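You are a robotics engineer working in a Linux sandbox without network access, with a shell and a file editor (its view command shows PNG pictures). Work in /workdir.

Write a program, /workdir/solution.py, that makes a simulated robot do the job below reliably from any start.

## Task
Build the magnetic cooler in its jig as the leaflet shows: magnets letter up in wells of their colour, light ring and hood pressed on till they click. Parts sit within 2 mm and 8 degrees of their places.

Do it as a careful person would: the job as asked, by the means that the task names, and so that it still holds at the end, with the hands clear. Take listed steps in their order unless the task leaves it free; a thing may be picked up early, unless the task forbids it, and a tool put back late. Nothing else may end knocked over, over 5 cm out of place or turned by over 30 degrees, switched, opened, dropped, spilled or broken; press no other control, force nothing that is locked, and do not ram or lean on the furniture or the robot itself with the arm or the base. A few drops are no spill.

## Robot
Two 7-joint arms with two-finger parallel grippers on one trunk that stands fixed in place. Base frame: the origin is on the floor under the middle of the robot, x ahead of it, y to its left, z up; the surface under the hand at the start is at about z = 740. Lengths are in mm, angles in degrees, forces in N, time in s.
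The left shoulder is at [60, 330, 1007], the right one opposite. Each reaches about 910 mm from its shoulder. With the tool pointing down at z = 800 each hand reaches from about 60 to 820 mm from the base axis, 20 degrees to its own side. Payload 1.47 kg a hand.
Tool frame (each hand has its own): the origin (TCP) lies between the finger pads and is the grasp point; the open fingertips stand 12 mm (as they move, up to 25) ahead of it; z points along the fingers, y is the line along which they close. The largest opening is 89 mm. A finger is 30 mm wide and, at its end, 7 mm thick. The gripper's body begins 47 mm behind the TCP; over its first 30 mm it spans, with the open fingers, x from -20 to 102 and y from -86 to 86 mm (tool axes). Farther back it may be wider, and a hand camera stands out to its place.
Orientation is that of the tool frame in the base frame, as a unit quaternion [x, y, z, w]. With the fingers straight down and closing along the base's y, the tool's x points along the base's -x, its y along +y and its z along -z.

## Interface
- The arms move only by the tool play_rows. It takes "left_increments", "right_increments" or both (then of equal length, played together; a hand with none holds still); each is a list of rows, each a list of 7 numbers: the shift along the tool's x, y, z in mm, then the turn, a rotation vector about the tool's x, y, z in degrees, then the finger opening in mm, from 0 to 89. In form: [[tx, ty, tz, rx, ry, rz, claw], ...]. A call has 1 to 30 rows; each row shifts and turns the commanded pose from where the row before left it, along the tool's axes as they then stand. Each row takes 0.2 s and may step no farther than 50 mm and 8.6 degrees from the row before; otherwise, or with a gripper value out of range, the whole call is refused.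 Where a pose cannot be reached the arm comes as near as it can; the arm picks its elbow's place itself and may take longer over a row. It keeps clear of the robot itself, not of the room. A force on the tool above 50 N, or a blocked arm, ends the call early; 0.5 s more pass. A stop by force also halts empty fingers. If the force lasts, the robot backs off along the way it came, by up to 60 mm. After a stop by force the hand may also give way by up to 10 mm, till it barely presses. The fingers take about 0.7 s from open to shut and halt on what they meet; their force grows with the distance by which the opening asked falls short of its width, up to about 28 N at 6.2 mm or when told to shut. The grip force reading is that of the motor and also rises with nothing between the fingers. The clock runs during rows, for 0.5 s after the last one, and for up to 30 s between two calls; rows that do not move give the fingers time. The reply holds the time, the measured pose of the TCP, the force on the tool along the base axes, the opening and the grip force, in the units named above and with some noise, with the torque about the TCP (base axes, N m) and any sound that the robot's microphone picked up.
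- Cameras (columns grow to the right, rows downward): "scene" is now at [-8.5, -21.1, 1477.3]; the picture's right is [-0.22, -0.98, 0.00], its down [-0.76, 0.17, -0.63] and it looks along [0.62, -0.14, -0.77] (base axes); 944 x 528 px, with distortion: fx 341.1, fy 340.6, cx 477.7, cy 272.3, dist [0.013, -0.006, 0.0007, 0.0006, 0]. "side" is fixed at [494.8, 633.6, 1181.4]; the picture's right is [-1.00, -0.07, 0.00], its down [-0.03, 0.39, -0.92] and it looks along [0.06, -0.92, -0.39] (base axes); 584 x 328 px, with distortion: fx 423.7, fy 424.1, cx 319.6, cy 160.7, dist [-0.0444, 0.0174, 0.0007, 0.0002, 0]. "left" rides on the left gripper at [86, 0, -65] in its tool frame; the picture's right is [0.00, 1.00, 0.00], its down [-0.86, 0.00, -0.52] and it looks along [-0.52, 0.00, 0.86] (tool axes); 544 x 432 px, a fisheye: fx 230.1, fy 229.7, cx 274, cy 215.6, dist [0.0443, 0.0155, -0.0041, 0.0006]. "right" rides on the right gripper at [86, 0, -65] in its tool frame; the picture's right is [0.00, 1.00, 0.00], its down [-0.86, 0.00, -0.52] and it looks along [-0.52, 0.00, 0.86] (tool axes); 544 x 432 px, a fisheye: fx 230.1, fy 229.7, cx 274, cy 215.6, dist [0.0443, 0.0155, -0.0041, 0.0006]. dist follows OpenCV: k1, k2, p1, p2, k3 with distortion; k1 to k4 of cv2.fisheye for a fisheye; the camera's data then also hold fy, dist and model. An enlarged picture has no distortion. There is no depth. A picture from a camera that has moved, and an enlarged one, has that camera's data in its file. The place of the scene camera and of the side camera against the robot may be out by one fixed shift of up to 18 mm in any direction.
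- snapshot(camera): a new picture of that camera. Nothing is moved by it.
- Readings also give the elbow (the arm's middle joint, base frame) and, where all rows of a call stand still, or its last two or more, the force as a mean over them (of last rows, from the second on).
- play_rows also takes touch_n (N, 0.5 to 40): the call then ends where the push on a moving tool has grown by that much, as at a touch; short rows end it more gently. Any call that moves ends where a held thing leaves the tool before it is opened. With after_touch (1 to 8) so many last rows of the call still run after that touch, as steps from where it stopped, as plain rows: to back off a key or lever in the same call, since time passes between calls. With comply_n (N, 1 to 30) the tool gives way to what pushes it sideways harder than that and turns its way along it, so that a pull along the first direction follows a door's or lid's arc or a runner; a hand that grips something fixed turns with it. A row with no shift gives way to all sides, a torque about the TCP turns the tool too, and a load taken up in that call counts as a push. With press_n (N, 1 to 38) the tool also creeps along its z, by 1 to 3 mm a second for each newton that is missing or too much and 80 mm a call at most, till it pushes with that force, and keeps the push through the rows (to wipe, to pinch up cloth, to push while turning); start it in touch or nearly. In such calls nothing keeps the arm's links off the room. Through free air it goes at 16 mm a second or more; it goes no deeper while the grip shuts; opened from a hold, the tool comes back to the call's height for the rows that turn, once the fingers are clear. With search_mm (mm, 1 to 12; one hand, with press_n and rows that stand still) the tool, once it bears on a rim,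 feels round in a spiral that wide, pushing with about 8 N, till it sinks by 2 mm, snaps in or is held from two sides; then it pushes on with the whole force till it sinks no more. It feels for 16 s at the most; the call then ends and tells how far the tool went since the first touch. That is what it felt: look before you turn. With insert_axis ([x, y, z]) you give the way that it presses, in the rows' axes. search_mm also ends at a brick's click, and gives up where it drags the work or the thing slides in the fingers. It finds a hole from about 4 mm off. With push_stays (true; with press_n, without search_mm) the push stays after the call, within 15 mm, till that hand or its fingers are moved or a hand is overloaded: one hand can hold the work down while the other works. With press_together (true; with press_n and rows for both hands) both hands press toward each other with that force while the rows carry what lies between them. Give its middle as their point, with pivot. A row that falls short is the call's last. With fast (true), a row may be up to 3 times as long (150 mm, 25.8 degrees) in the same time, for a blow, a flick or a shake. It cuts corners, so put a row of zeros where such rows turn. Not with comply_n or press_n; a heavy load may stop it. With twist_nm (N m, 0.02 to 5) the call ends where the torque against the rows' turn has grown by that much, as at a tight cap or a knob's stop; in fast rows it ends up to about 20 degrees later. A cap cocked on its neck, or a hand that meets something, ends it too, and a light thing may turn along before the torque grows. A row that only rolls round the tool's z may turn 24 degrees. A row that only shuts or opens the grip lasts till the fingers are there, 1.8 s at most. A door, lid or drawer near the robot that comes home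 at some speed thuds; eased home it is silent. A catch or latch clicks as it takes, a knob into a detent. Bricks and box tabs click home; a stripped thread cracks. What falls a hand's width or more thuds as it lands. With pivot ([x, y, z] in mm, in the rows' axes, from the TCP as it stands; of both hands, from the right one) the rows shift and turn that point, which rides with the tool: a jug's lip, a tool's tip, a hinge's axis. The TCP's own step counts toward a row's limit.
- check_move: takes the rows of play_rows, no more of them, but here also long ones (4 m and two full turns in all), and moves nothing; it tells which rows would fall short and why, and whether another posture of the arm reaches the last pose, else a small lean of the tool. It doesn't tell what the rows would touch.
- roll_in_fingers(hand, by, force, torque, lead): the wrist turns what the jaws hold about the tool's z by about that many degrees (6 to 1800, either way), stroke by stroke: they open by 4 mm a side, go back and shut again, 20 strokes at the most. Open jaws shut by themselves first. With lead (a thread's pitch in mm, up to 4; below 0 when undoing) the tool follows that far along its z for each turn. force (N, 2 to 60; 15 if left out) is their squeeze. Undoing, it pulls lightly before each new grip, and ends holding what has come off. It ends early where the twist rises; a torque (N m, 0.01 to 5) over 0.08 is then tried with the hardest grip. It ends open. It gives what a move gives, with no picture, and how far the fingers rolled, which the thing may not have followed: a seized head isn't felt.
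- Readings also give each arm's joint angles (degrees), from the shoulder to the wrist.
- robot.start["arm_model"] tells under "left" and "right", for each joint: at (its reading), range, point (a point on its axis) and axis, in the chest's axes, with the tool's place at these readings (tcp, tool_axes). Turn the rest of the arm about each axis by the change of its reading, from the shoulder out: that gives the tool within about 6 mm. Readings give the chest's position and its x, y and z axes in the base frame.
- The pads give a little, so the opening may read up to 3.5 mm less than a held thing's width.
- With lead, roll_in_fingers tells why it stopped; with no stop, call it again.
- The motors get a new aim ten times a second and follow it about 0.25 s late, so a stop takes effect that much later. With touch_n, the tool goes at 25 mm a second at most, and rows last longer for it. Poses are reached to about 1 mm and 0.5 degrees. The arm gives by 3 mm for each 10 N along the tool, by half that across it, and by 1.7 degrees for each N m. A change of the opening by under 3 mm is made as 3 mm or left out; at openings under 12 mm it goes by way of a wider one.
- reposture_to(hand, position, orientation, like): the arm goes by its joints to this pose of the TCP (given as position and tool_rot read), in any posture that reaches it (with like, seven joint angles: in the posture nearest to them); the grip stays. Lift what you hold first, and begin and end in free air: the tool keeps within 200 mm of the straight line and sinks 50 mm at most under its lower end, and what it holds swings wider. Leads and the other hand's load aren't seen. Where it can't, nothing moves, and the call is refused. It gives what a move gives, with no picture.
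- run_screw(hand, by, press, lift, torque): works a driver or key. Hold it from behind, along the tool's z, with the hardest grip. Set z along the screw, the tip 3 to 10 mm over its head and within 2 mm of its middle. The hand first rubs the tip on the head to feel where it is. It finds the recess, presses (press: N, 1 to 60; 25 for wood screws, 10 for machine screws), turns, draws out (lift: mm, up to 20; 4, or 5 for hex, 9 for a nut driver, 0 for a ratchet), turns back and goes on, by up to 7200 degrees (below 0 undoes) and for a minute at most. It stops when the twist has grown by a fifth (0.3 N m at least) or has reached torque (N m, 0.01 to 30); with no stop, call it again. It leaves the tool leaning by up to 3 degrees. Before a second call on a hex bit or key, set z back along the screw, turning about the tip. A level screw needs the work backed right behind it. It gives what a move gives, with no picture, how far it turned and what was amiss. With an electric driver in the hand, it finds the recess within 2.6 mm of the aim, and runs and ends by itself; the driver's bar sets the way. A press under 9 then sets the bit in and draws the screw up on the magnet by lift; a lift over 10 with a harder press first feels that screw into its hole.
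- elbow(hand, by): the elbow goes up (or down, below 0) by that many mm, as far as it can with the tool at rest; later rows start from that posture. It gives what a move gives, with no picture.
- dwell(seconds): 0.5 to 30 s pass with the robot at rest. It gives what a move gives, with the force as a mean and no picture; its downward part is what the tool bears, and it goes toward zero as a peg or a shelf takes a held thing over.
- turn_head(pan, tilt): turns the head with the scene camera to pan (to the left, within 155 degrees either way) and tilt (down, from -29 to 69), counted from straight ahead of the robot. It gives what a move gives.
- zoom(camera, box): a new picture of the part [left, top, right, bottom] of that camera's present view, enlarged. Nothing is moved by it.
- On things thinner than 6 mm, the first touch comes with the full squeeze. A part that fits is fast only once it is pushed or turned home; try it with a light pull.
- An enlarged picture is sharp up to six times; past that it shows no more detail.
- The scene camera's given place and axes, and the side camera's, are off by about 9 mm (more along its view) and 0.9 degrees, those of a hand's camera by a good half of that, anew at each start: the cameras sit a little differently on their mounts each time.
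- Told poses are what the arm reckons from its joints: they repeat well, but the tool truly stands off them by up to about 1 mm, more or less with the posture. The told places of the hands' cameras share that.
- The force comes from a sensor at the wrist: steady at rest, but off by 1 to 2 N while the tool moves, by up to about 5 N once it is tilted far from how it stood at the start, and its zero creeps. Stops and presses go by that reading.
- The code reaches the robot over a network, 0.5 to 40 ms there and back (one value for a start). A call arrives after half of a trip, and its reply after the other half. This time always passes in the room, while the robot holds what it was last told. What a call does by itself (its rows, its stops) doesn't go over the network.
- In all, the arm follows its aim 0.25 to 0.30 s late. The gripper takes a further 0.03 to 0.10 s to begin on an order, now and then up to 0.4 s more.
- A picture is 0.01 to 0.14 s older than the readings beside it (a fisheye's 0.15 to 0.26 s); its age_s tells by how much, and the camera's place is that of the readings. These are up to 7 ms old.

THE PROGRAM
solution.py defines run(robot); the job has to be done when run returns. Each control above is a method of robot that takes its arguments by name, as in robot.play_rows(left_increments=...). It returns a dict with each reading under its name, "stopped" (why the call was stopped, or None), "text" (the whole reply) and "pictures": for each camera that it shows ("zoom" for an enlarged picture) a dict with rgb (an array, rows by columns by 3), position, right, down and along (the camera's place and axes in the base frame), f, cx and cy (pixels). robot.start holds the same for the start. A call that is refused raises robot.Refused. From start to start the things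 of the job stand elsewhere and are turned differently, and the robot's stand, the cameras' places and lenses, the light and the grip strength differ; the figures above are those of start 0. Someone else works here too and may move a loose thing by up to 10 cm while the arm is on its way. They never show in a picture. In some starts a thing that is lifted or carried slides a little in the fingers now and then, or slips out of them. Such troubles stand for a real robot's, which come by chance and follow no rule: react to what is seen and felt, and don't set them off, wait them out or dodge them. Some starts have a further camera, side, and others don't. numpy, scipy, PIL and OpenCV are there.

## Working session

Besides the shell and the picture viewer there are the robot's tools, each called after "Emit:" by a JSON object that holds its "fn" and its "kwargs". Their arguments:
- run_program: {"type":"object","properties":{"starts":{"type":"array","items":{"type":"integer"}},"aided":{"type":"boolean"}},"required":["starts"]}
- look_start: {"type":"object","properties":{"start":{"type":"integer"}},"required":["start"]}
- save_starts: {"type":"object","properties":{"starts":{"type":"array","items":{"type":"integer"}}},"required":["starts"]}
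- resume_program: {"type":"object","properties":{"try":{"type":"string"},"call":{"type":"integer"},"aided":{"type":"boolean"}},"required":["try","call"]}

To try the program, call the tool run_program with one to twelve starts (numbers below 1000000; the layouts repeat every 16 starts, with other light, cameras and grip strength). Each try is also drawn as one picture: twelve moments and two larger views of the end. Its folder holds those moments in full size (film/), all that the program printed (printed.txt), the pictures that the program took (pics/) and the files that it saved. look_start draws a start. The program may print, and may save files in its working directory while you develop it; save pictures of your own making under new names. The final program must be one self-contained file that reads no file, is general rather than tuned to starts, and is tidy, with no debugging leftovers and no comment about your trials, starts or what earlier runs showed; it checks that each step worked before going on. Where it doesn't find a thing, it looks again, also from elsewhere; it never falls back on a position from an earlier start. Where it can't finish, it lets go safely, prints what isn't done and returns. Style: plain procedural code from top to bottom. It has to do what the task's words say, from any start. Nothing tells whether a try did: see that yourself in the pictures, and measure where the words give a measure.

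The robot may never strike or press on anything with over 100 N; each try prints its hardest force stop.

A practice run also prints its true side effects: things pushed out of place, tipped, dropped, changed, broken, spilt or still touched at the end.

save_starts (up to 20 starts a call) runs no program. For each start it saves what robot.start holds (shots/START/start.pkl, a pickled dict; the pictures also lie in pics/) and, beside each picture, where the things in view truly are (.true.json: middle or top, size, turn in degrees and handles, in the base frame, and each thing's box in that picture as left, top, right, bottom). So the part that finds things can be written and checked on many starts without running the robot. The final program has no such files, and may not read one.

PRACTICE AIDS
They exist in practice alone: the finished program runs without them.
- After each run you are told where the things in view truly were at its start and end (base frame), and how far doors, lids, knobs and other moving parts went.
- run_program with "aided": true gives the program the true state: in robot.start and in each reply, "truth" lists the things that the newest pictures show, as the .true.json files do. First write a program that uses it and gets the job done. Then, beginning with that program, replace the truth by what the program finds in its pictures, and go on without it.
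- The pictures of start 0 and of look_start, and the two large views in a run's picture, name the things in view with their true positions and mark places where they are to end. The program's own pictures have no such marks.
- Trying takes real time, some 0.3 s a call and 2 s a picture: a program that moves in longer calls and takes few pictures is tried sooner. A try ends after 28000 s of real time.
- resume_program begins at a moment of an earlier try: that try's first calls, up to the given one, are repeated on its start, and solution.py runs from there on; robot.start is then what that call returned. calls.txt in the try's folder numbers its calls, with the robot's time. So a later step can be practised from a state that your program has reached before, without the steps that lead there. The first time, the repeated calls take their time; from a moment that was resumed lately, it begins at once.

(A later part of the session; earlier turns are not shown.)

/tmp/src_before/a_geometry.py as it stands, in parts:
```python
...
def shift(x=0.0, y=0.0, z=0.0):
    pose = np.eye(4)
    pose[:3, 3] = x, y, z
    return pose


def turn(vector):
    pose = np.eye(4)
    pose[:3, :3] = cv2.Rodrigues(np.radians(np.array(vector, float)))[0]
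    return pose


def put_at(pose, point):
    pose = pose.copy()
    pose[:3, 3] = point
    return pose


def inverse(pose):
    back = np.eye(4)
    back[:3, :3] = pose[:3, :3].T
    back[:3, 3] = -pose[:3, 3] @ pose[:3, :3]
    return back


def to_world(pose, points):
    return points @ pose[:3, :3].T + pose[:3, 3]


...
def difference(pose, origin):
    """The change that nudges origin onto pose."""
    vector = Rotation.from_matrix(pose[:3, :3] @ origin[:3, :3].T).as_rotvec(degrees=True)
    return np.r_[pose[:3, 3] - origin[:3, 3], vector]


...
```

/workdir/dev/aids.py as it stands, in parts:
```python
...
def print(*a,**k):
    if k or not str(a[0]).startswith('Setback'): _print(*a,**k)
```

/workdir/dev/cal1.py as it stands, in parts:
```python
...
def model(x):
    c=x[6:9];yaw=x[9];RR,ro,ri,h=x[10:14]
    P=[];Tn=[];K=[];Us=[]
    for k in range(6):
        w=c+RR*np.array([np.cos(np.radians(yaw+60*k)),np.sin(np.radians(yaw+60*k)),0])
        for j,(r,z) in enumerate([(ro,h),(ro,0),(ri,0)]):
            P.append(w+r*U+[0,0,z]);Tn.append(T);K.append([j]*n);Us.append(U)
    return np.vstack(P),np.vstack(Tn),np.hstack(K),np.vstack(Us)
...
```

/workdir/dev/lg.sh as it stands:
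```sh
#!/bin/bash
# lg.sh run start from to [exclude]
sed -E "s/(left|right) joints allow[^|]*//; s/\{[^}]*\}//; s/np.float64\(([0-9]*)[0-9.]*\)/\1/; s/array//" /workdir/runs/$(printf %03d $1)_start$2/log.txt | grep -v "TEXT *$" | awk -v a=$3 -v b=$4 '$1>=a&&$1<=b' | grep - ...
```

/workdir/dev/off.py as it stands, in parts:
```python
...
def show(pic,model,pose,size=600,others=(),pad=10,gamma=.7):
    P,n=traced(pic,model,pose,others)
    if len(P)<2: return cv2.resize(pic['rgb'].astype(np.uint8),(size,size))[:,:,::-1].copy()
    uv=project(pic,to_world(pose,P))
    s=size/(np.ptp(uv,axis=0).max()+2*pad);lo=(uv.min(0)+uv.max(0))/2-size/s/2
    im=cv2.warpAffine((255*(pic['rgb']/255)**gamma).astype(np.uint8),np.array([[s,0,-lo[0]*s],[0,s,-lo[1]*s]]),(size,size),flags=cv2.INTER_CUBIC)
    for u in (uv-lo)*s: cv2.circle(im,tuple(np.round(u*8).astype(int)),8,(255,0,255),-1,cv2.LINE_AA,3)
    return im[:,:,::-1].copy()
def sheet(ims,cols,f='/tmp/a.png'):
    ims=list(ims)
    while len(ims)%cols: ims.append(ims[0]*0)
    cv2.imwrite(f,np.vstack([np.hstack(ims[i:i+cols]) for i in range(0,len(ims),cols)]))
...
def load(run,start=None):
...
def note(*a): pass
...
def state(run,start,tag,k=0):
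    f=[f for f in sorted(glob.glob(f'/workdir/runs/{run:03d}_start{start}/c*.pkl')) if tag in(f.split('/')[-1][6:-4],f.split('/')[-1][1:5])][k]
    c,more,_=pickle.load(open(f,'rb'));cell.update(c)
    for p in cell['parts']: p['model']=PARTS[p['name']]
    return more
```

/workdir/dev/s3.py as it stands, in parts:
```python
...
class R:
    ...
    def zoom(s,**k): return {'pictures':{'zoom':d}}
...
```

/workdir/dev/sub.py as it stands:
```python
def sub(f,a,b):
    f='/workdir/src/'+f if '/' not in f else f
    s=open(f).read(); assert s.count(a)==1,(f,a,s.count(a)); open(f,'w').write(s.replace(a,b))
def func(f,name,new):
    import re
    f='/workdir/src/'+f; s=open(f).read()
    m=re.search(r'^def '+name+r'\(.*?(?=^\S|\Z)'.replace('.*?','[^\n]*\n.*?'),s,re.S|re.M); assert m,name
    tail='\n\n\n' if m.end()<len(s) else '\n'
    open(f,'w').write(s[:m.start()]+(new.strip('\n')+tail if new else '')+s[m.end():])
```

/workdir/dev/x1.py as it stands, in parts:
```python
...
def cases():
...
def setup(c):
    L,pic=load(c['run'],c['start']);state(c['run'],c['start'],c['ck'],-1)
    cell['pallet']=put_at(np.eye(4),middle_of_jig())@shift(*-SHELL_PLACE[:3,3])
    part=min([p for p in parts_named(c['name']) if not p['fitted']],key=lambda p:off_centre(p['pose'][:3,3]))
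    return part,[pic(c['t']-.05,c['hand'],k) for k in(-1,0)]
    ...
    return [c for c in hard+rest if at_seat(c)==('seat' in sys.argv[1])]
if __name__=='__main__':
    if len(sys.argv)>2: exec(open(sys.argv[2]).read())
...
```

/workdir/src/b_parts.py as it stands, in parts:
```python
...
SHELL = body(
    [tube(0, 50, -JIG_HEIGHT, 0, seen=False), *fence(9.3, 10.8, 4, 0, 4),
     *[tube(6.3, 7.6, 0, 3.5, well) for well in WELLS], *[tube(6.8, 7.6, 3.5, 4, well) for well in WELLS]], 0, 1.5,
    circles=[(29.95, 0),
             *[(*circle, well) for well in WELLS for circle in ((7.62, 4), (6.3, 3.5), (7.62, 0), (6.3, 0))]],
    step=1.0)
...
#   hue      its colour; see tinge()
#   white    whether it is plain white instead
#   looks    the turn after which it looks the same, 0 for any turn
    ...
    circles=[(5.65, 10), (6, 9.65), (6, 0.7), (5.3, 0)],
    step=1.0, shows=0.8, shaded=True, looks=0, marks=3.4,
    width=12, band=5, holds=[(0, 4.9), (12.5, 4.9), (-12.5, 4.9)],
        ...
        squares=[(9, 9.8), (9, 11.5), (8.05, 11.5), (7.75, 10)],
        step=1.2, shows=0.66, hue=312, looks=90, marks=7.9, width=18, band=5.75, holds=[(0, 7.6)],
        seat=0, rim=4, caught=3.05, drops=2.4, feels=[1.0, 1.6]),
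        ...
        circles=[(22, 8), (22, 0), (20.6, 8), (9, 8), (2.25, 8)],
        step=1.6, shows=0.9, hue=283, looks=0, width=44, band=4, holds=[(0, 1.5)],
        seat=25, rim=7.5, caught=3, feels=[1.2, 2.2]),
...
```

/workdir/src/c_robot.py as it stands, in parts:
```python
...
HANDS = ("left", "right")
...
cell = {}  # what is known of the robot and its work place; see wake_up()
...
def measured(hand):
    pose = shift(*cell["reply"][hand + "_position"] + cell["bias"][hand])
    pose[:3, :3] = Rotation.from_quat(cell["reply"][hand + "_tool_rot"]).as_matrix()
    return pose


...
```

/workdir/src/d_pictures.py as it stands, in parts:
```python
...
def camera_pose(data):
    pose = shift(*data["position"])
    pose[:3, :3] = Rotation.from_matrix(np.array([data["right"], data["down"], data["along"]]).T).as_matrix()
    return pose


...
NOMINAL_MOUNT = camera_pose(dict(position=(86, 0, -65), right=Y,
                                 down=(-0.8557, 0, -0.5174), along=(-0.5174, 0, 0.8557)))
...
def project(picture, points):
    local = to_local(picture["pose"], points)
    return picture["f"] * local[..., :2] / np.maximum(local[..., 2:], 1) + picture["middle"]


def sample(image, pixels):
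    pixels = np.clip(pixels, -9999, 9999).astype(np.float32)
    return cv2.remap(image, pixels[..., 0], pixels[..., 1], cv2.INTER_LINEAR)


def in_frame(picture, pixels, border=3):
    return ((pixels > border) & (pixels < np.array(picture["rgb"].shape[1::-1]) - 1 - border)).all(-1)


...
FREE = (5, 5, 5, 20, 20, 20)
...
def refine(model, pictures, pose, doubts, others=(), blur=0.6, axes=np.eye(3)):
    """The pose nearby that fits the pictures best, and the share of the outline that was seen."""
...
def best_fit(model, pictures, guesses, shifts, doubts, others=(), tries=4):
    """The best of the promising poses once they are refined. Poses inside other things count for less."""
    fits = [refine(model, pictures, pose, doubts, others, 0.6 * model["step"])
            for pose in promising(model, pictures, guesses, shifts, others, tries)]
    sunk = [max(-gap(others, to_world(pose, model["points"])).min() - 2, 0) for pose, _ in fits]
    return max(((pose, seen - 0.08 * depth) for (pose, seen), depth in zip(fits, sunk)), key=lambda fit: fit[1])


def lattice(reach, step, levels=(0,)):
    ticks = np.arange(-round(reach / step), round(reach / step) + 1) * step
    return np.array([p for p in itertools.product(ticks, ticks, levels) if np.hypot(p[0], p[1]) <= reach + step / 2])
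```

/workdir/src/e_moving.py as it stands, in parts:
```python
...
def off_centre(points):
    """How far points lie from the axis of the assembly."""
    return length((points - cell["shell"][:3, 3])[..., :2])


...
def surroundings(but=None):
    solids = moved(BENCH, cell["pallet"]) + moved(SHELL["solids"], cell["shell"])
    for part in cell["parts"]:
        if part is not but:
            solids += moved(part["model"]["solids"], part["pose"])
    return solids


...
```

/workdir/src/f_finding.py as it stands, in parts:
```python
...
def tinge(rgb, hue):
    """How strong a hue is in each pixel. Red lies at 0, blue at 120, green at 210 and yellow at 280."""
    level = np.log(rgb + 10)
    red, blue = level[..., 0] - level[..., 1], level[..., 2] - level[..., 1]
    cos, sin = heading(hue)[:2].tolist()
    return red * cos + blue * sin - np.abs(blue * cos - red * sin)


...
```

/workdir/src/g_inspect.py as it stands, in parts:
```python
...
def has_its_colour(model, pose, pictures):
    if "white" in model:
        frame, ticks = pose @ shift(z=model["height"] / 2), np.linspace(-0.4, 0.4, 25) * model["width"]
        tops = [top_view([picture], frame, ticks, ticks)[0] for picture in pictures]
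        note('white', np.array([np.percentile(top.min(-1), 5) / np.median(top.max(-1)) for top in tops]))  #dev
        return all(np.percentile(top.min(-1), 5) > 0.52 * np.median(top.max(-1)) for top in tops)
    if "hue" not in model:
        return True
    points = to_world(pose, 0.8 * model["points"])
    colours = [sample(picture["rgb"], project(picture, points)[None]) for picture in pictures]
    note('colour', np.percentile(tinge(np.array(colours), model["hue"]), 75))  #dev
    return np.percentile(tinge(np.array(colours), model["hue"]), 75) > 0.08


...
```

View /tmp/a.png

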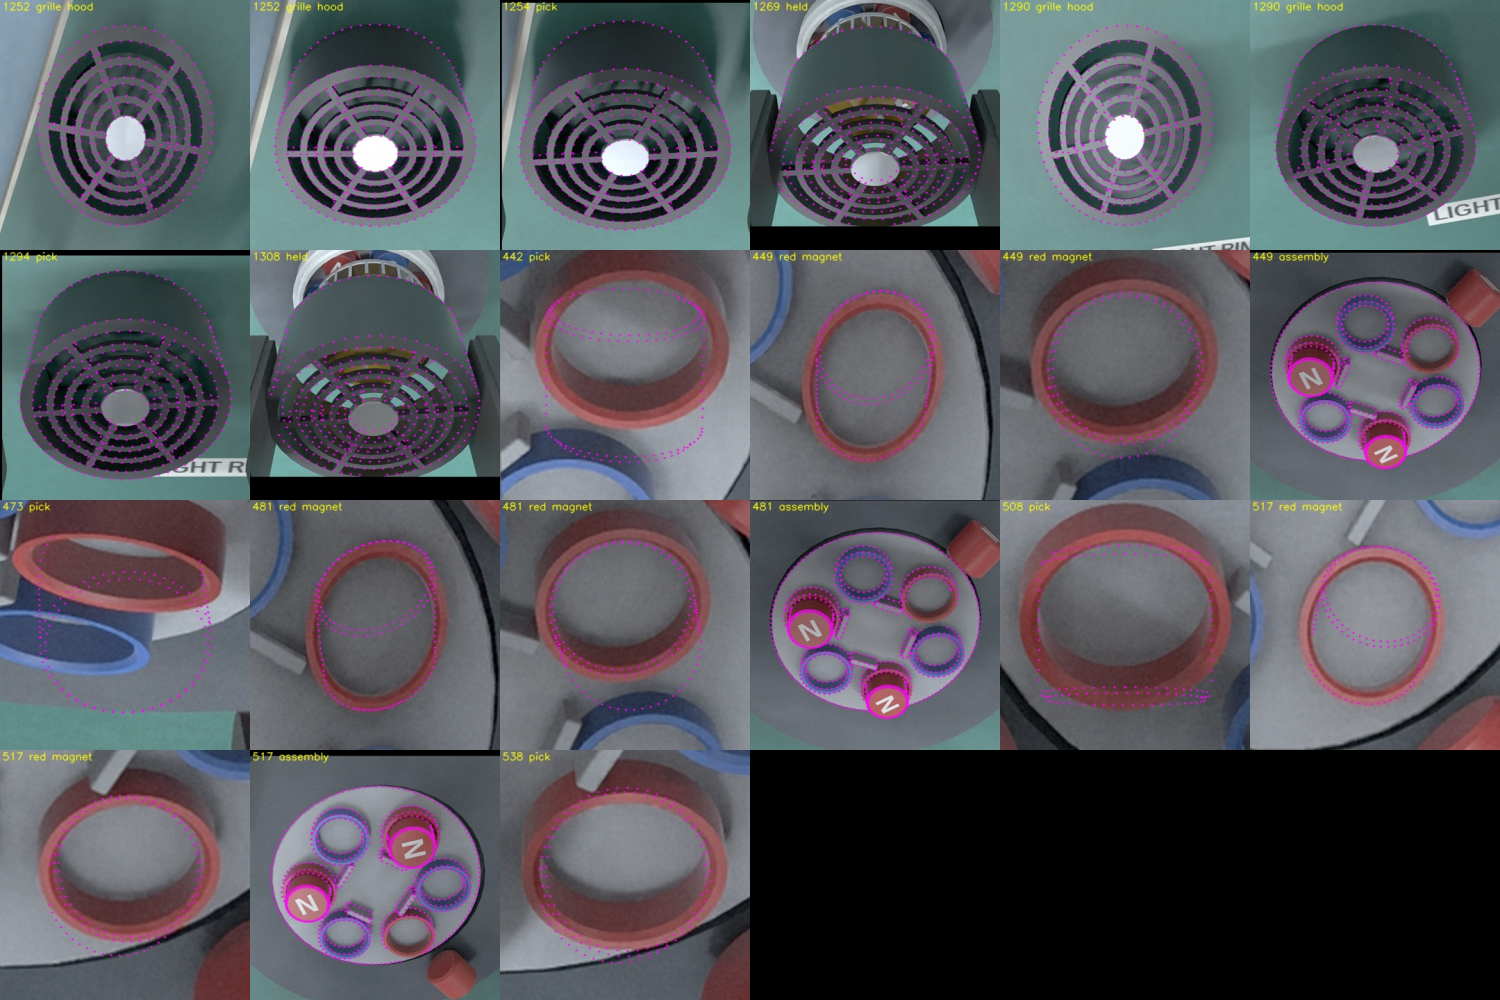

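```bash
cd /workdir/dev && cat > x5.py <<'E'
exec(open('x1.py').read().split("if __name__")[0])
def f(c):
    part,P=setup(c);M=part['model'];O=surroundings(part)
    q=shift(*c['p']);s=c['o'][1:].max()
    if c['tilt']>5:
        q,s=best_fit(M,P,[put_at(turn(y*Z)@turn(c['tilt']*X),c['p']) for y in range(0,360,10)],lattice(0,1),FREE,O,3)
    o=[]
    pts=to_world(q,np.concatenate([k*M['points'] for k in (.5,.8)]))
    T=np.array([tinge(sample(p['rgb'],project(p,pts)[None]),M['hue'])[0] for p in P])
    n=len(M['points'])
    return (np.percentile(T[:,n:],25),np.percentile(T[:,n:],50),np.percentile(T[:,n:],75),np.percentile(T,50),np.percentile(T[:,:n],70),s,c['tilt'],c['run'],c['start'],c['t'],off_centre(c['p']))
C=[c for c in cases() if 'magnet' in c['name'] and c['o'][1:].max()>.35]
with mp.Pool(2) as p: R=np.array(p.map(f,C,8))
np.save('/tmp/col.npy',R)
for r in R[R[:,3].argsort()][:32]: print(r)
print(len(R),np.median(R,0))
E
export OMP_NUM_THREADS=1; time python3 x5.py
```

```text
[  -0.96   -0.79   -0.72   -0.76   -0.68    0.77    0.     39.   1011.    527.1    66.37]
[  -0.78   -0.72   -0.67   -0.71   -0.65    0.77    0.     39.   1011.    657.2    66.59]
[  -0.79   -0.71   -0.67   -0.7    -0.56    0.8     0.     39.   1011.    590.     66.25]
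[  -0.93   -0.71   -0.66   -0.7    -0.56    0.75    0.     39.   1011.    557.6    66.45]
[  -0.72   -0.68   -0.64   -0.67   -0.6     0.78    0.     39.   1011.    623.5    66.33]
[  -0.7    -0.68   -0.64   -0.66   -0.62    0.79    0.     39.   1011.    211.6    66.05]
[  -0.47   -0.34   -0.31   -0.35   -0.33   -0.3    84.75   39.   1015.    162.9   187.6 ]
[ -0.49  -0.21   0.55  -0.21   0.43   0.38   0.    36.    84.   103.2   90.04]
[  -0.5    -0.02    0.39   -0.2     0.17    0.38    3.34   39.   1020.    251.1   282.37]
[ -0.24   0.08   0.4   -0.11   0.21   0.4    0.    30.    78.   347.7  162.4 ]
[  -0.1    -0.08    0.07   -0.09   -0.08    0.41   66.64   44.   3017.    419.5    18.37]
[  -0.09   -0.07    0.15   -0.08   -0.08    0.41   46.29   44.   3017.    517.     18.54]
[  -0.21    0.11    0.4    -0.08    0.24    0.39    0.75   44.   2005.    303.5   235.68]
[  -0.07   -0.07    0.3    -0.07   -0.07    0.43   32.69   44.   3017.    553.3    18.47]
[  -0.09   -0.05    0.25   -0.06   -0.05    0.4    53.77   41.   1124.    151.2    19.07]
[  -0.07   -0.06    0.     -0.06   -0.      0.38   11.54   44.   3017.    597.5    18.12]
[  -0.07   -0.05    0.34   -0.06   -0.06    0.44   38.78   44.   3017.    449.1    19.12]
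[  -0.07   -0.05    0.16   -0.06   -0.05    0.45   52.11   44.   3017.    480.8    19.03]
[ -0.05  -0.04  -0.02  -0.04  -0.03   0.46  82.24  36.    85.   276.3  238.96]
[  -0.04   -0.02   -0.01   -0.03   -0.01    0.43    0.     41.   1124.    176.     20.98]
[  -0.3     0.24    0.52   -0.02    0.19    0.41    0.     43.   2000.    275.7   195.24]
[  0.15   0.19   0.59   0.18   0.56   0.52   0.    30.    57.   431.2   19.88]
[   0.15    0.22    0.43    0.2     0.23    0.82    0.     43.   2000.    386.8    55.14]
[   0.18    0.24    0.41    0.22    0.39    0.59    0.5    43.   2000.    505.7    18.79]
[   0.21    0.23    0.38    0.22    0.34    0.64    0.14   44.   2000.    467.1    19.26]
[  0.2    0.24   0.83   0.22   0.79   0.62   0.    30.    54.   145.6   18.72]
[  0.2    0.25   0.63   0.22   0.6    0.77   0.    36.    92.   167.6  226.81]
[   0.2     0.23    0.46    0.23    0.43    0.79    0.     43.   2000.    458.3    77.  ]
[  0.2    0.25   0.55   0.23   0.51   0.78   0.    36.    92.   240.1  283.84]
[  0.24   0.31   0.6    0.26   0.59   0.6    0.    30.    67.   480.4   19.01]
[   0.21    0.27    0.43    0.26    0.4     0.81    0.     44.   2003.    399.2   242.29]
[  0.25   0.28   0.47   0.27   0.45   0.77   0.    36.    84.   441.   281.27]
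874 [   0.43    0.48    0.58    0.46    0.56    0.73    0.     39.   1021.    329.3    66.14]
real	1m4.169s
user	1m48.057s
sys	0m13.853s
```

```bash
cd /workdir/dev && cat > e_tmp.py <<'E'
from sub import *
sub('g_inspect.py','''    note('colour', np.percentile(tinge(np.array(colours), model["hue"]), 75))  #dev
    return np.percentile(tinge(np.array(colours), model["hue"]), 75) > 0.08
''','''    note('colour', np.mean(tinge(np.array(colours), model["hue"]) > 0.08))  #dev
    return np.mean(tinge(np.array(colours), model["hue"]) > 0.08) > model["tinted"]
''')
sub('b_parts.py','''#   white    whether''','''#   tinted   the least share of it that shows this colour
#   white    whether''')
sub('b_parts.py','shaded=True, looks=0','shaded=True, tinted=0.5, looks=0')
sub('b_parts.py','hue=312,','hue=312, tinted=0.25,')
sub('b_parts.py','hue=283,','hue=283, tinted=0.25,')
E
PYTHONPATH=. python3 e_tmp.py
cat > x7.py <<'E'
exec(open('off.py').read())
L,pic=load(44,2001);ims=[]
for k,t in enumerate((1269.3,1307.7)):
    state(44,2001,'insert_grille_hood',k);part=cell['held'];M=part['model']
    p=pic(t-.05,'right',0,60);tool=p['tool']
    for dx in (0,-.6,-1.2,-2,.6,1.2):
        q,s=refine(M,[p],tool@shift(dx)@part['grip'],(1, 0.5, 0.15, 0.3, 3, 1),axes=tool[:3,:3]);print(dx,s,difference(inverse(tool)@q,part['grip']))
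    q,s=best_fit(M,[p],[tool@part['grip']],lattice(3,.5,(-2,-1,0,1,2)),FREE,(),4);print(s,difference(inverse(tool)@q,part['grip']))
    ims+=[show(p,M,tool@part['grip'],500),show(p,M,q,500)]
sheet(ims,2)
E
python3 x7.py;  grep -h ' held ' ../runs/0{39,41,44}*/log.txt | grep -v thing | awk '$NF>55' | sort -k3 -n | head -12
```

```text
0 0.2207304157973751 [ 1.7  -0.78 -0.49  0.06  1.84 -1.06]
-0.6 0.32697327619577954 [-0.83 -0.2  -0.57 -0.   -2.18  0.15]
-1.2 0.3246470065852065 [-0.85 -0.2  -0.56  0.01 -2.19  0.14]
-2 0.20955433740405718 [-1.88  0.2   0.07  0.68 -1.13 -1.65]
0.6 0.22040334060947606 [ 1.7  -0.78 -0.49  0.06  1.84 -1.07]
1.2 0.2128066457871606 [ 1.67 -0.68 -0.49 -0.02  1.81  1.38]
0.7573759583563369 [ 3.11 -0.83 -3.55  0.1   0.07  0.18]
0 0.181059003628392 [ 0.92 -0.36 -0.45 -0.38  1.49  0.59]
-0.6 0.18527394918610293 [ 1.02 -0.4  -0.58 -0.49  1.66  3.19]
-1.2 0.27848661413653586 [-1.76  0.04 -0.43 -0.4  -2.49 -0.04]
-2 0.2829283387342009 [-1.91  0.02 -0.33 -0.31 -2.62  0.03]
0.6 0.18273397396628197 [ 0.98 -0.39 -0.52 -0.37  1.49  0.63]
1.2 0.1906421567702059 [ 1.35 -0.61 -0.01  0.08  3.5   0.53]
0.7188265797832937 [ 3.1  -0.87 -4.14 -0.02  0.04  0.05]
1372.8   held 0.17 [ 0.87 -0.58 -0.15  0.27  3.28 -1.84] 59.5
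1307.7   held 0.18 [ 0.97 -0.38 -0.51 -0.4   1.5   0.61] 59.3
1335.9   held 0.18 [ 1.49 -0.02 -0.25 -0.19  2.97 -0.33] 59.8
1269.3   held 0.22 [ 1.7  -0.78 -0.49  0.06  1.84 -1.06] 60.0
 934.3   held 0.24 [ 0.96 -0.35 -0.29  0.25  1.64 -0.05] 58.8
 849.3   held 0.28 [-1.25  0.37 -0.65 -0.08 -2.49 -0.02] 59.3
 635.6   held 0.62 [-0.05 -0.22 -0.51  0.1  -0.03 -0.  ] 58.9
 643.3   held 0.62 [-0.2  -0.21 -0.59 -0.03 -0.13 -0.  ] 59.6
 742.4   held 0.63 [-0.23  0.11 -1.32 -0.13  0.06 -0.01] 59.6
 650.5   held 0.66 [ 0.02 -0.5  -0.45  0.05  0.05  0.  ] 59.6
1155.7   held 0.66 [-0.08  0.03 -0.03 -0.09  0.07 -0.  ] 59.7
 766.0   held 0.67 [ 0.25 -0.69 -0.19 -0.09  0.07  0.  ] 60.0
```

```bash
cd /workdir/dev && grep ' held 0.[12]' ../runs/0{36,39,41,44}*/log.txt; grep mount ../runs/044_start2001/log.txt | awk 'NR==7||NR==14'; grep ' held ' ../runs/044_start2001/log.txt | grep -v thing; cat >> x7.py <<'E'
d='/workdir/runs/044_start2001'
T=np.array([float(l.split()[1]) for l in open(d+'/calls.txt') if 'zoom' in l]);F=sorted(glob.glob(d+'/pics/*zoom.png'),key=lambda f:int(f.split('/')[-1].split('_')[0]))
for t,f in zip(T,F):
    if 1253<t<1355: r=raw(f);print(t,r.pop('rgb').shape,r)
E
python3 x7.py | tail -14
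```

```text
../runs/041_start1123/log.txt: 934.3   held 0.24 [ 0.96 -0.35 -0.29  0.25  1.64 -0.05] 58.8
../runs/041_start1123/log.txt:1011.6   held 0.25 [-0.02 -0.07 -0.02 -0.02 12.42 -0.54] 43.2
../runs/041_start1123/log.txt:1208.9   held 0.23 [-1.81 -0.05 -0.23  0.07 -2.58  0.02] 43.5
../runs/041_start1123/log.txt:1240.9   held 0.28 [-2.47 -0.1   0.01  0.01 -4.84  0.01] 43.5
../runs/041_start1123/log.txt:1335.9   held 0.18 [ 1.49 -0.02 -0.25 -0.19  2.97 -0.33] 59.8
../runs/041_start1123/log.txt:1372.8   held 0.17 [ 0.87 -0.58 -0.15  0.27  3.28 -1.84] 59.5
../runs/041_start1124/log.txt:1071.4   held 0.21 [-0.55  1.2   0.07  0.35  5.74 -1.82] 43.5
../runs/041_start1124/log.txt:1089.0   held 0.22 [ 0.36 -0.31 -0.05 -0.13  0.42 -0.53] 43.5
../runs/041_start1124/log.txt:1104.7   held 0.21 [ 1.87 -0.74 -0.05  0.03 -3.56  1.67] 43.2
../runs/041_start1124/log.txt:1121.0   held 0.27 [ 0.42  0.11  0.03  0.09 -8.37  2.96] 43.2
../runs/044_start2001/log.txt: 849.3   held 0.28 [-1.25  0.37 -0.65 -0.08 -2.49 -0.02] 59.3
../runs/044_start2001/log.txt:1269.3   held 0.22 [ 1.7  -0.78 -0.49  0.06  1.84 -1.06] 60.0
../runs/044_start2001/log.txt:1307.7   held 0.18 [ 0.97 -0.38 -0.51 -0.4   1.5   0.61] 59.3
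  53.7 mount right [ -4.13  -0.69 -17.4   -0.24   0.31   0.15  -0.     0.    -0.     0.     0.    -0.  ] 2.17
  89.9 mount left [ 3.57  2.2   1.42 -0.33  0.03  0.1  -0.    0.   -0.   -0.01 -0.   -0.  ] 1.97
 137.8   held 0.48 [-1.51 -0.73 -0.06 -0.03 -2.97 -0.  ] 12.0
 194.2   held 0.52 [-1.45 -0.65 -0.13 -0.05 -2.46 -0.01] 12.0
 253.3   held 0.52 [-2.   -0.76 -0.09 -0.02 -2.81 -0.  ] 12.0
 284.5   held 0.53 [ 0.02 -0.02 -0.03  0.05  0.19  0.03] 12.0
 391.4   held 0.44 [-0.05 -0.56 -0.1  -0.3  -2.54 -0.02] 11.6
 456.7   held 0.44 [-1.49 -0.75 -0.06 -0.03 -3.1  -0.01] 12.0
 531.9   held 0.43 [-1.93 -0.55 -0.13 -0.17 -3.17 -0.06] 12.0
 751.2   held 0.6 [-0.74 -0.17 -0.07 -0.16 -0.51 -0.46] 18.1
 804.0   held 0.84 [-0.69  0.   -0.01 -0.02 -1.48  0.16] 14.8
 849.3   held 0.28 [-1.25  0.37 -0.65 -0.08 -2.49 -0.02] 59.3
 929.5   held 0.58 [-1.7  -0.68 -0.2  -0.12  0.1   0.06] 43.1
 949.9   held 0.58 [ 0.07 -0.02 -0.07 -0.05  0.   -0.05] 43.1
1115.3   held 0.59 [-1.35 -0.65 -0.27 -0.02  0.06  0.1 ] 44.1
1133.3   held 0.59 [-0.09  0.   -0.17  0.17  0.12 -2.75] 43.5
1151.1   held 0.58 [ 0.17 -0.01 -0.17 -0.02  0.03 -0.05] 43.5
1166.1   held 0.58 [ 0.12 -0.01 -0.09 -0.   -0.   -0.02] 43.5
1186.7   held 0.59 [ 0.1  -0.01 -0.11 -0.03  0.01 -0.04] 43.5
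1223.5   held 0.36 [-1.52 -1.15 -0.17  0.03 -3.28  0.01] 43.5
1269.3   held 0.22 [ 1.7  -0.78 -0.49  0.06  1.84 -1.06] 60.0
1307.7   held 0.18 [ 0.97 -0.38 -0.51 -0.4   1.5   0.61] 59.3
1351.8   held 0.72 [-0.2  -0.16 -0.25  0.1  -0.02  4.29] 59.7
0.7188265797832937 [ 3.1  -0.87 -4.14 -0.02  0.04  0.05]
1254.4 (544, 544, 3) {'position': [626.1, -442.2, 868.5], 'right': [-0.9656, -0.2599, 0.0018], 'down': [-0.2219, 0.8283, 0.5144], 'along': [-0.1351, 0.4963, -0.8575], 'f': 1038.1, 'cx': 251.9, 'cy': 147.7, 'age_s': 0.214}
1266.7 (544, 544, 3) {'position': [530.8, -141.5, 898.5], 'right': [-0.8813, -0.4725, -0.0028], 'down': [-0.4052, 0.7526, 0.519], 'along': [-0.2431, 0.4586, -0.8547], 'f': 783.5, 'cx': 246.9, 'cy': 570.8, 'age_s': 0.205}
1269.5 (544, 544, 3) {'position': [564.1, -202.7, 892.2], 'right': [-0.8814, -0.4724, 0.0018], 'down': [-0.4046, 0.7567, 0.5135], 'along': [-0.2439, 0.4519, -0.858], 'f': 775.9, 'cx': 252.2, 'cy': 175.8, 'age_s': 0.231}
1289.3 (544, 544, 3) {'position': [421.7, -219.4, 897.1], 'right': [-0.1255, -0.9921, 0.0014], 'down': [-0.8491, 0.1082, 0.5171], 'along': [-0.5132, 0.0637, -0.856], 'f': 436.9, 'cx': 258.4, 'cy': 522.8, 'age_s': 0.226}
1290.7 (544, 544, 3) {'position': [505.2, -239.6, 886.6], 'right': [-0.233, -0.9725, 0.001], 'down': [-0.8316, 0.1998, 0.5181], 'along': [-0.504, 0.1198, -0.8554], 'f': 708.9, 'cx': 257.3, 'cy': 230.8, 'age_s': 0.211}
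1294.1 (544, 544, 3) {'position': [507.2, -220.4, 867.7], 'right': [0.0015, -1.0, 0.0001], 'down': [-0.8555, -0.0012, 0.5178], 'along': [-0.5178, -0.0009, -0.8555], 'f': 1036.0, 'cx': 252.0, 'cy': 140.6, 'age_s': 0.205}
1305.2 (544, 544, 3) {'position': [538.4, -131.6, 896.1], 'right': [-0.0578, -0.9983, 0.003], 'down': [-0.8532, 0.0509, 0.519], 'along': [-0.5183, 0.0274, -0.8548], 'f': 774.7, 'cx': 247.0, 'cy': 559.3, 'age_s': 0.21}
1308.0 (544, 544, 3) {'position': [608.5, -135.5, 891.2], 'right': [-0.0579, -0.9983, 0.003], 'down': [-0.8531, 0.051, 0.5193], 'along': [-0.5186, 0.0276, -0.8546], 'f': 768.9, 'cx': 254.4, 'cy': 173.0, 'age_s': 0.223}
1329.9 (544, 544, 3) {'position': [424.0, -220.0, 900.4], 'right': [-0.409, -0.9126, -0.0025], 'down': [-0.7826, 0.3493, 0.5154], 'along': [-0.4695, 0.2127, -0.8569], 'f': 333.7, 'cx': 291.1, 'cy': 512.4, 'age_s': 0.158}
1331.4 (544, 544, 3) {'position': [506.0, -248.1, 890.4], 'right': [-0.3342, -0.9425, -0.0034], 'down': [-0.8073, 0.2844, 0.517], 'along': [-0.4864, 0.1755, -0.856], 'f': 623.9, 'cx': 283.5, 'cy': 245.8, 'age_s': 0.153}
1335.7 (544, 544, 3) {'position': [468.2, -293.8, 872.2], 'right': [-0.866, -0.5, 0.0015], 'down': [-0.4269, 0.7412, 0.518], 'along': [-0.2602, 0.448, -0.8553], 'f': 906.3, 'cx': 296.1, 'cy': 165.4, 'age_s': 0.174}
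1349.2 (544, 544, 3) {'position': [533.3, -145.0, 902.1], 'right': [-0.9066, -0.422, 0.0032], 'down': [-0.359, 0.7752, 0.5198], 'along': [-0.2219, 0.4702, -0.8543], 'f': 620.9, 'cx': 293.6, 'cy': 568.5, 'age_s': 0.153}
1352.1 (544, 544, 3) {'position': [562.1, -208.1, 895.7], 'right': [-0.9064, -0.4224, 0.0029], 'down': [-0.3595, 0.7751, 0.5196], 'along': [-0.2218, 0.4699, -0.8544], 'f': 674.3, 'cx': 291.2, 'cy': 190.7, 'age_s': 0.176}
```

View /tmp/a.png

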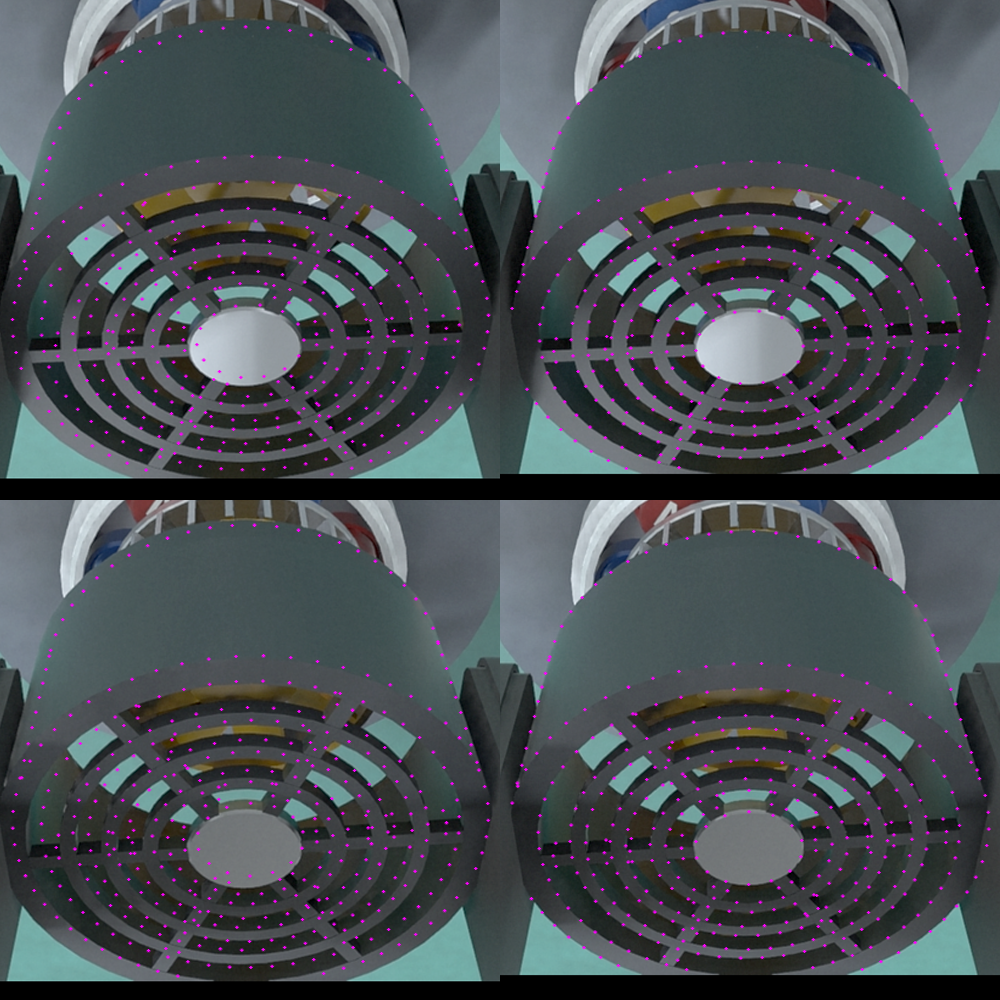

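```bash
cd /workdir/dev && grep 'mount\|touch\| cal ' ../runs/044_start2001/log.txt | grep -v TEXT | head -16; cat > x7.py <<'E'
exec(open('off.py').read())
for run,start in ((44,2001),(41,1123),(41,1124)):
  L,pic=load(run,start);print([l for l in L if 'mount' in l][6::7])
  for f in sorted(glob.glob(f'/workdir/runs/{run:03d}_start{start}/c*insert*')):
    state(run,start,f.split('/')[-1][1:5],-1);part=cell['held'];M=part['model'];t0=int(f.split('/')[-1][1:5]);h=cell['working']
    if M['width']<14: continue
    l=[l for l in L if '  held ' in l and float(l.split()[0])>t0][0];t=float(l.split()[0])
    if t>t0+20: continue
    p=pic(t-.05,h,0,M['width']);tool=p['tool']
    q,s=best_fit(M,[p],[tool@part['grip']],lattice(3,.75,(-4,-2,0,2)),FREE,(),4);print(t,h,part['name'],round(s,2),difference(inverse(tool)@q,part['grip']),end=' pick ')
    t=[float(l.split()[0]) for l in L if ' pick ' in l and float(l.split()[0])<t0][-1]
    p=pic(t-.05,h,0,M['width']+8)
    q,s=best_fit(M,[p],[part['pose']],lattice(3,.75,(-4,-2,0,2)),FREE,(),4);print(round(s,2),difference(q,part['pose'])[:3]@p['tool'][:3,:3])
E
python3 x7.py
```

```text
  26.1 cal right 0.69
  26.1 mount right [ -0.13   2.94 -16.62  -0.21   0.29   0.17  -1.25   4.72  -0.21  -0.     0.    -0.4 ] 2.08
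  28.3 cal right 0.83
  28.3 mount right [ -0.3    2.79 -15.97  -0.1    0.29   0.23  -0.2   -0.03  -0.21   0.     0.02  -0.02] 2.0
  32.6 cal right 0.83
  32.6 mount right [ -4.15  -0.28 -17.5   -0.13   0.3    0.22  -4.31  -2.71  -0.15   0.01   0.01   0.03] 2.19
  37.1 cal right 0.82
  37.1 mount right [ -4.02  -0.48 -17.4   -0.19   0.28   0.2    0.08   0.04  -0.14  -0.     0.01   0.01] 2.17
  39.1 cal right 0.76
  39.1 mount right [ -4.04  -0.75 -17.29  -0.24   0.28   0.18  -0.03  -0.01  -0.14  -0.01   0.     0.02] 2.36
  43.5 cal right 0.79
  43.5 mount right [ -4.13  -0.78 -17.24  -0.24   0.31   0.15   0.02  -0.02  -0.14   0.     0.     0.04] 2.15
  49.8 touch right 763.4
  52.7 touch right 763.2
  53.7 mount right [ -4.13  -0.69 -17.4   -0.24   0.31   0.15  -0.     0.    -0.     0.     0.    -0.  ] 2.17
  61.8 cal left 0.71
['  53.7 mount right [ -4.13  -0.69 -17.4   -0.24   0.31   0.15  -0.     0.    -0.     0.     0.    -0.  ] 2.17', '  89.9 mount left [ 3.57  2.2   1.42 -0.33  0.03  0.1  -0.    0.   -0.   -0.01 -0.   -0.  ] 1.97']
751.2 left copper block 0.6 [-0.61 -0.15 -0.2  -0.48 -0.55 -0.68] pick 0.66 [-0.25  0.32  0.18]
804.0 left cooling tile 0.79 [-0.83  0.1   0.12 -0.77 -1.7  -0.79] pick 0.91 [ 0.9  -0.07 -0.42]
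849.3 right light ring 0.72 [ 2.71 -0.82 -4.53  0.01 -0.06 -0.22] pick 0.79 [-0.42  0.25 -0.  ]
929.5 right heat sink 0.73 [ 2.79 -0.85 -4.53 -0.09  0.12  0.1 ] pick 0.76 [-0.14  0.05 -0.04]
1115.3 right heat sink 0.78 [ 3.07 -0.8  -4.55 -0.05  0.1   0.08] pick 0.77 [-0.07  0.23 -0.31]
1223.5 right ring fan 0.85 [ 2.8  -0.85 -4.49 -0.48 -0.34 -0.02] pick 0.97 [0.36 0.27 0.03]
1269.3 right grille hood 0.76 [ 3.11 -0.83 -3.55  0.1   0.07  0.18] pick 0.8 [-0.11  0.24 -0.06]
1307.7 right grille hood 0.72 [ 3.1  -0.87 -4.14 -0.02  0.04  0.05] pick 0.81 [ 0.24  0.42 -0.21]
1351.8 left grille hood 0.72 [-0.16 -0.16 -0.28  0.12 -0.01  4.36] pick 0.75 [ 0.02  0.27 -0.07]
['  55.3 mount right [ -5.22   0.13 -20.47   0.18  -0.13   0.11   0.    -0.    -0.    -0.    -0.02   0.  ] 2.8', '  93.4 mount left [-0.52 -6.09 -7.13 -0.4   0.52 -0.04  0.   -0.01  0.   -0.01 -0.   -0.01] 1.98']
769.7 right copper block 0.67 [ 4.05 -0.47 -6.68 -0.52  0.58 -0.13] pick 0.72 [0.36 0.21 0.07]
827.3 right cooling tile 0.82 [ 4.39 -0.87 -6.85  0.18 -0.9  -0.37] pick 0.96 [ 0.61 -0.1  -0.25]
857.1 right cooling tile 0.74 [ 3.1  -0.62 -5.74 -1.39 -2.32  0.01] pick 0.86 [-0.51  0.1   0.73]
887.7 left cooling tile 0.71 [ 0.17 -0.31 -0.32 -0.55 -2.45  0.01] pick 0.91 [ 0.49  0.26 -0.63]
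934.3 right light ring 0.72 [ 4.75 -0.43 -6.92  0.29 -0.35 -0.19] pick 0.82 [-0.16  0.04 -0.01]
1011.6 right heat sink 0.74 [ 3.95 -0.42 -6.85  0.07 -0.18  0.05] pick 0.77 [-0.07 -0.06 -0.44]
1050.7 right heat sink 0.76 [ 4.72 -0.54 -6.94 -0.47 -0.06 -0.18] pick 0.81 [-0.01  0.32 -0.65]
1208.9 right ring fan 0.87 [ 4.19 -0.5  -6.99 -0.12  0.06  0.01] pick 0.97 [-0.15  0.19  0.1 ]
1240.9 right ring fan 0.89 [ 4.26 -0.47 -6.75 -0.06 -0.03  0.  ] pick 0.97 [ 0.57  0.02 -0.18]
1281.6 left ring fan 0.78 [-0.45  0.02 -0.45  0.07  0.46 -0.03] pick 0.98 [-0.4   0.07 -0.14]
1335.9 right grille hood 0.75 [ 4.84 -0.44 -6.85  0.07  0.18 -0.09] pick 0.77 [-0.1   0.3  -0.31]
1372.8 right grille hood 0.73 [ 4.11 -0.5  -6.73  0.1   0.09 -0.04] pick 0.82 [ 0.26  0.06 -0.19]
1415.9 left grille hood 0.75 [ 0.23  0.03 -0.37 -0.02  0.04  0.03] pick 0.8 [-0.12 -0.22 -0.34]
['  50.5 mount right [ -3.3   -3.65 -10.3   -0.02  -0.02  -0.44  -0.01  -0.01  -0.    -0.01  -0.01  -0.01] 1.29', '  85.9 mount left [-3.11  4.24  0.11 -0.37 -0.09  0.27  0.02 -0.01  0.   -0.01 -0.   -0.01] 2.7']
738.1 left copper block 0.61 [-1.45  0.06  0.43 -0.44 -4.88  0.64] pick 0.65 [0.22 0.24 0.21]
937.0 left cooling tile 0.62 [-0.12 -0.5  -0.5   1.4  -0.94  0.05] pick 0.91 [-0.17  0.27 -0.02]
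987.5 right light ring 0.71 [ 0.37 -0.44 -0.17  0.    0.12 -0.23] pick 0.8 [ 0.24  0.04 -0.14]
1071.4 right heat sink 0.73 [ 0.56 -0.49  0.06 -0.48  0.25 -7.24] pick 0.79 [-0.15  0.1  -0.16]
1154.4 right heat sink 0.75 [ 0.76 -0.43 -0.34  0.22 -0.1  -0.27] pick 0.81 [ 0.06  0.51 -0.34]
1234.9 left heat sink 0.71 [-0.21  0.04 -0.5   0.23  0.1  -0.16] pick 0.78 [-0.15  0.05 -0.15]
1333.7 right ring fan 0.88 [ 0.35 -0.44  0.08 -0.08 -0.   -0.05] pick 0.97 [ 0.22  0.11 -0.05]
1384.3 right grille hood 0.76 [ 1.92 -0.52  0.07 -0.08  0.57 -0.3 ] pick 0.8 [ 0.07  0.17 -0.09]
```

```bash
cd /workdir/dev && bash lg.sh 41 1123 100 330 | grep -v 'found\|colour\|marked\|fitted' | head -40; cat > x7.py <<'E'
exec(open('off.py').read())
for run,start in ((44,2001),(41,1123)):
  L,pic=load(run,start);print([l for l in L if 'mount' in l][6::7])
  state(run,start,'red_magnet')
  d=f'/workdir/runs/{run:03d}_start{start}'
  T=np.array([float(l.split()[1]) for l in open(d+'/calls.txt') if 'zoom' in l])
  for t in T[(T>100)&(T<300)]:
    h=[l.split()[2] for l in L if ' inspect ' in l and float(l.split()[0])<t+3][-1]
    p=pic(t-.05,h,0,12)
    if not in_frame(p,project(p,cell['shell'][:3,3]),100): continue
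    q,s=best_fit(SHELL,[p],[cell['shell']],lattice(5,1,(-4,0,4,8)),(5,5,5,1,1,5),(),3)
    print(t,h,round(s,2),difference(q,cell['shell'])[:3]@p['pose'][:3,:3],p['f'],p['middle'])
E
python3 x7.py
```

```text
 114.0 inspect right red magnet [0.22 0.83 0.84] [591.9 -60.16 757.01] 0.0 
 116.6 pick right red magnet 0.79 [0.13 -0.06 0.01 -0.01 -0.02 -0. ] [0. -0. 24.92] (242, ([0. , 0.02, -0. ]))
 122.9 closed 11.9 17.4 [0.5 0.3 0.3]
 134.2 held 0.43 [-2.16 -0.06 -0.15 -0.14 -4.89 -0.06] 11.9
 134.2 assembly 0.79 [-0.26 0.02 0.13 0.25]
 151.2 feel_in [3.6 3.6 3.6 3.7 3.6 3.5 3.5 3.6 3.6] False 3.6 [0.8 -0.1 3.7] 11.9
 151.2 insert red magnet 0 [0.48 -0.4 3.6 0.18 -0.11 0. ] 
 163.0 held 0.43 [0.07 0.02 -0.09 -0.06 0.47 -0.06] 11.9
 163.0 assembly 0.79 [-0.12 -0.06 0.19 -0.67]
 183.8 feel_in [3.74 3.74 3.64 3.74 3.74 3.64 3.64 3.64 3.64] False 3.64 [0.1 -0.4 3.7] 11.9
 183.8 insert red magnet 0 [0.8 -0.06 3.64 0.08 -0.24 0.24] 
 190.6 inspect right red magnet [28.24 0.67 0.68 0.68] [559.29 -119.88 771.27] 28.24 
 190.6 assembly 0.78 [0.17 0.07 0.07 -1.06]
 190.6 AT SEAT red magnet [0.06 0.15 2.38 27.91 4.71 4.84] 0
 222.6 feel_in [2.59 2.39 2.49 0.89 -0.01] True -0.21 [-2.3 -2. 8.7] 6.5
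 225.0 pressed [1.35 1.94 0.09] [0.1 0.1 0.9]
 232.3 inspect right red magnet [0.74 0.42 0.57 0.58 0.57] [559.92 -120.07 769.07] 0.0 
 232.3 assembly 0.79 [0.56 -0.28 -0.06 -0.15]
 232.3 AT SEAT red magnet [0.27 0.26 0.31 0.05 0.06 1.41] 0
 244.5 inspect right red magnet [0.91 0.81 0.8 ] [488.15 -145.33 756.86] 0.0 
 246.2 pick right red magnet 0.77 [0.03 0.21 0.01 0.01 -0.02 -0. ] [-0. -0. 24.92] (276, ([0. , 0.04, -0. ]))
 249.7 closed 11.9 16.8 [0. -0.2 0.5]
 257.6 held 0.41 [-2.5 -0.02 -0.16 -0.11 -5.24 -0.05] 11.9
 257.6 TROUBLE the red magnet has slid in the fingers
 276.9 inspect right red magnet [0.34 0.85 0.85] [460.47 -128.68 756.93] 0.0 
 278.8 pick right red magnet 0.79 [-0.3 -0.09 0. -0.02 -0.02 -0. ] [-0. -0. 24.92] (198, ([-0.01, 0.02, 0. ]))
 283.5 closed 11.9 27.3 [-0.1 0.8 0.7]
 292.3 held 0.4 [-2.53 -0.12 -0.13 -0.23 -4.87 -0.06] 11.9
 292.3 TROUBLE the red magnet has slid in the fingers
 314.3 inspect left red magnet [0.32 0.82 0.82] [461.02 -130.07 757.17] 0.0 
 316.5 pick left red magnet 0.8 [-0.03 -0.07 -0. 0. -0.02 0. ] [-0. 0. 24.92] (168, ([-0.02, -0.03, 0. ]))
 321.5 closed 11.9 28.1 [0.1 -0.4 0.4]
 329.2 held 0.48 [-0.81 -0.03 0.01 0.1 0.09 0. ] 11.9
 329.2 assembly 0.76 [0.84 -0. 0.14 -0.33]
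['  53.7 mount right [ -4.13  -0.69 -17.4   -0.24   0.31   0.15  -0.     0.    -0.     0.     0.    -0.  ] 2.17', '  89.9 mount left [ 3.57  2.2   1.42 -0.33  0.03  0.1  -0.    0.   -0.   -0.01 -0.   -0.  ] 1.97']
133.0 right 0.84 [ 0.12  0.43 -0.29] 880.9 [178.6 487.1]
138.1 right 0.62 [-0.08  0.2  -0.16] 1012.7 [179.8  16.4]
155.8 right 0.73 [ 0.22 -0.88 -0.32] 750.0 [252.9 681.8]
157.2 right 0.79 [ 0.08 -0.34 -0.19] 1170.8 [252.8 207.5]
191.6 right 0.76 [ 0.44 -0.67 -0.29] 666.5 [189.  631.8]
194.4 right 0.75 [ 0.27 -0.5  -0.42] 899.2 [182.8 222. ]
215.8 right 0.71 [ 0.55 -0.61 -0.46] 756.0 [255.  686.5]
217.4 right 0.77 [ 0.7  -0.35 -0.5 ] 1170.8 [252.8 207.5]
250.8 right 0.75 [ 0.68 -0.79 -0.35] 766.7 [385.  569.4]
253.6 right 0.64 [ 0.73 -0.42 -0.89] 940.9 [375.2 126.2]
281.9 right 0.74 [ 1.14 -0.66 -0.72] 806.1 [386.6 564.6]
284.7 right 0.61 [ 1.07 -0.35 -0.69] 945.2 [378.4 111.4]
['  55.3 mount right [ -5.22   0.13 -20.47   0.18  -0.13   0.11   0.    -0.    -0.    -0.    -0.02   0.  ] 2.8', '  93.4 mount left [-0.52 -6.09 -7.13 -0.4   0.52 -0.04  0.   -0.01  0.   -0.01 -0.   -0.01] 1.98']
129.3 right 0.84 [-0.29  0.1  -0.  ] 858.9 [113.6 519. ]
134.5 right 0.65 [-0.32 -0.06 -0.58] 1011.7 [118.4  48.8]
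158.1 right 0.82 [-0.11  0.14 -0.2 ] 912.7 [111.1 512.4]
163.3 right 0.65 [-0.16  0.11 -0.22] 1004.9 [121.3  32.8]
189.2 right 0.7 [ 0.26 -0.21 -0.13] 785.9 [236.9 688.6]
190.9 right 0.8 [ 0.05  0.16 -0.18] 1195.1 [230.4 203.4]
231.0 right 0.73 [0.37 0.28 0.4 ] 788.3 [241.4 686.8]
232.6 right 0.8 [ 0.63  0.31 -0.02] 1193.7 [232.9 200.6]
255.1 right 0.8 [0.28 0.47 0.37] 801.1 [371.2 566. ]
257.9 right 0.69 [ 0.7   0.37 -0.34] 959.2 [362.8 126.6]
289.7 right 0.77 [ 0.23 -0.32 -0.16] 926.6 [267.2 470.3]
292.6 right 0.57 [ 0.41 -0.3  -0.3 ] 1009.7 [262.  25.]
```

```bash
cd /workdir/dev && cat > x7.py <<'E'
exec(open('off.py').read())
R=[]
for f in sorted(glob.glob('/workdir/shots/*/start.pkl')):
    s=pickle.load(open(f,'rb'));cell['reply']=s
    for h in HANDS: R.append(difference(inverse(NOMINAL_MOUNT)@inverse(measured(h))@camera_pose(s['pictures'][h]),np.eye(4)))
R=np.array(R);print(len(R),R.std(0),np.abs(R).max(0));print(R[np.abs(R[:,:3]).max(1)>.3]);print(s['right_tool_rot'],s['right_position'])
E
python3 x7.py
```

```text
192 [0.32 0.34 0.18 0.07 0.05 0.06] [0.9  0.93 1.19 0.19 0.15 0.17]
[[ 0.13 -0.65  0.31  0.01 -0.05  0.03]
 [ 0.57  0.15  0.33  0.   -0.05  0.07]
 [ 0.4   0.15  0.33  0.07 -0.07 -0.1 ]
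 ...
 [ 0.74  0.12  0.19 -0.01 -0.    0.06]
 [ 0.27 -0.4   0.46  0.13 -0.09  0.02]
 [ 0.84 -0.02  0.22  0.14 -0.06  0.02]]
[-0.001, 1.0, -0.001, 0.0] [518.0, -307.1, 1018.5]
```

Emit:
{"fn": "save_starts", "kwargs": {"starts": [2001,1123]}}

```text
shots/2001: start.pkl, pics/000_scene.true.json, pics/000_right.true.json, pics/000_left.true.json, pics/000_side.true.json
shots/1123: start.pkl, pics/000_scene.true.json, pics/000_right.true.json, pics/000_left.true.json, pics/000_side.true.json
```

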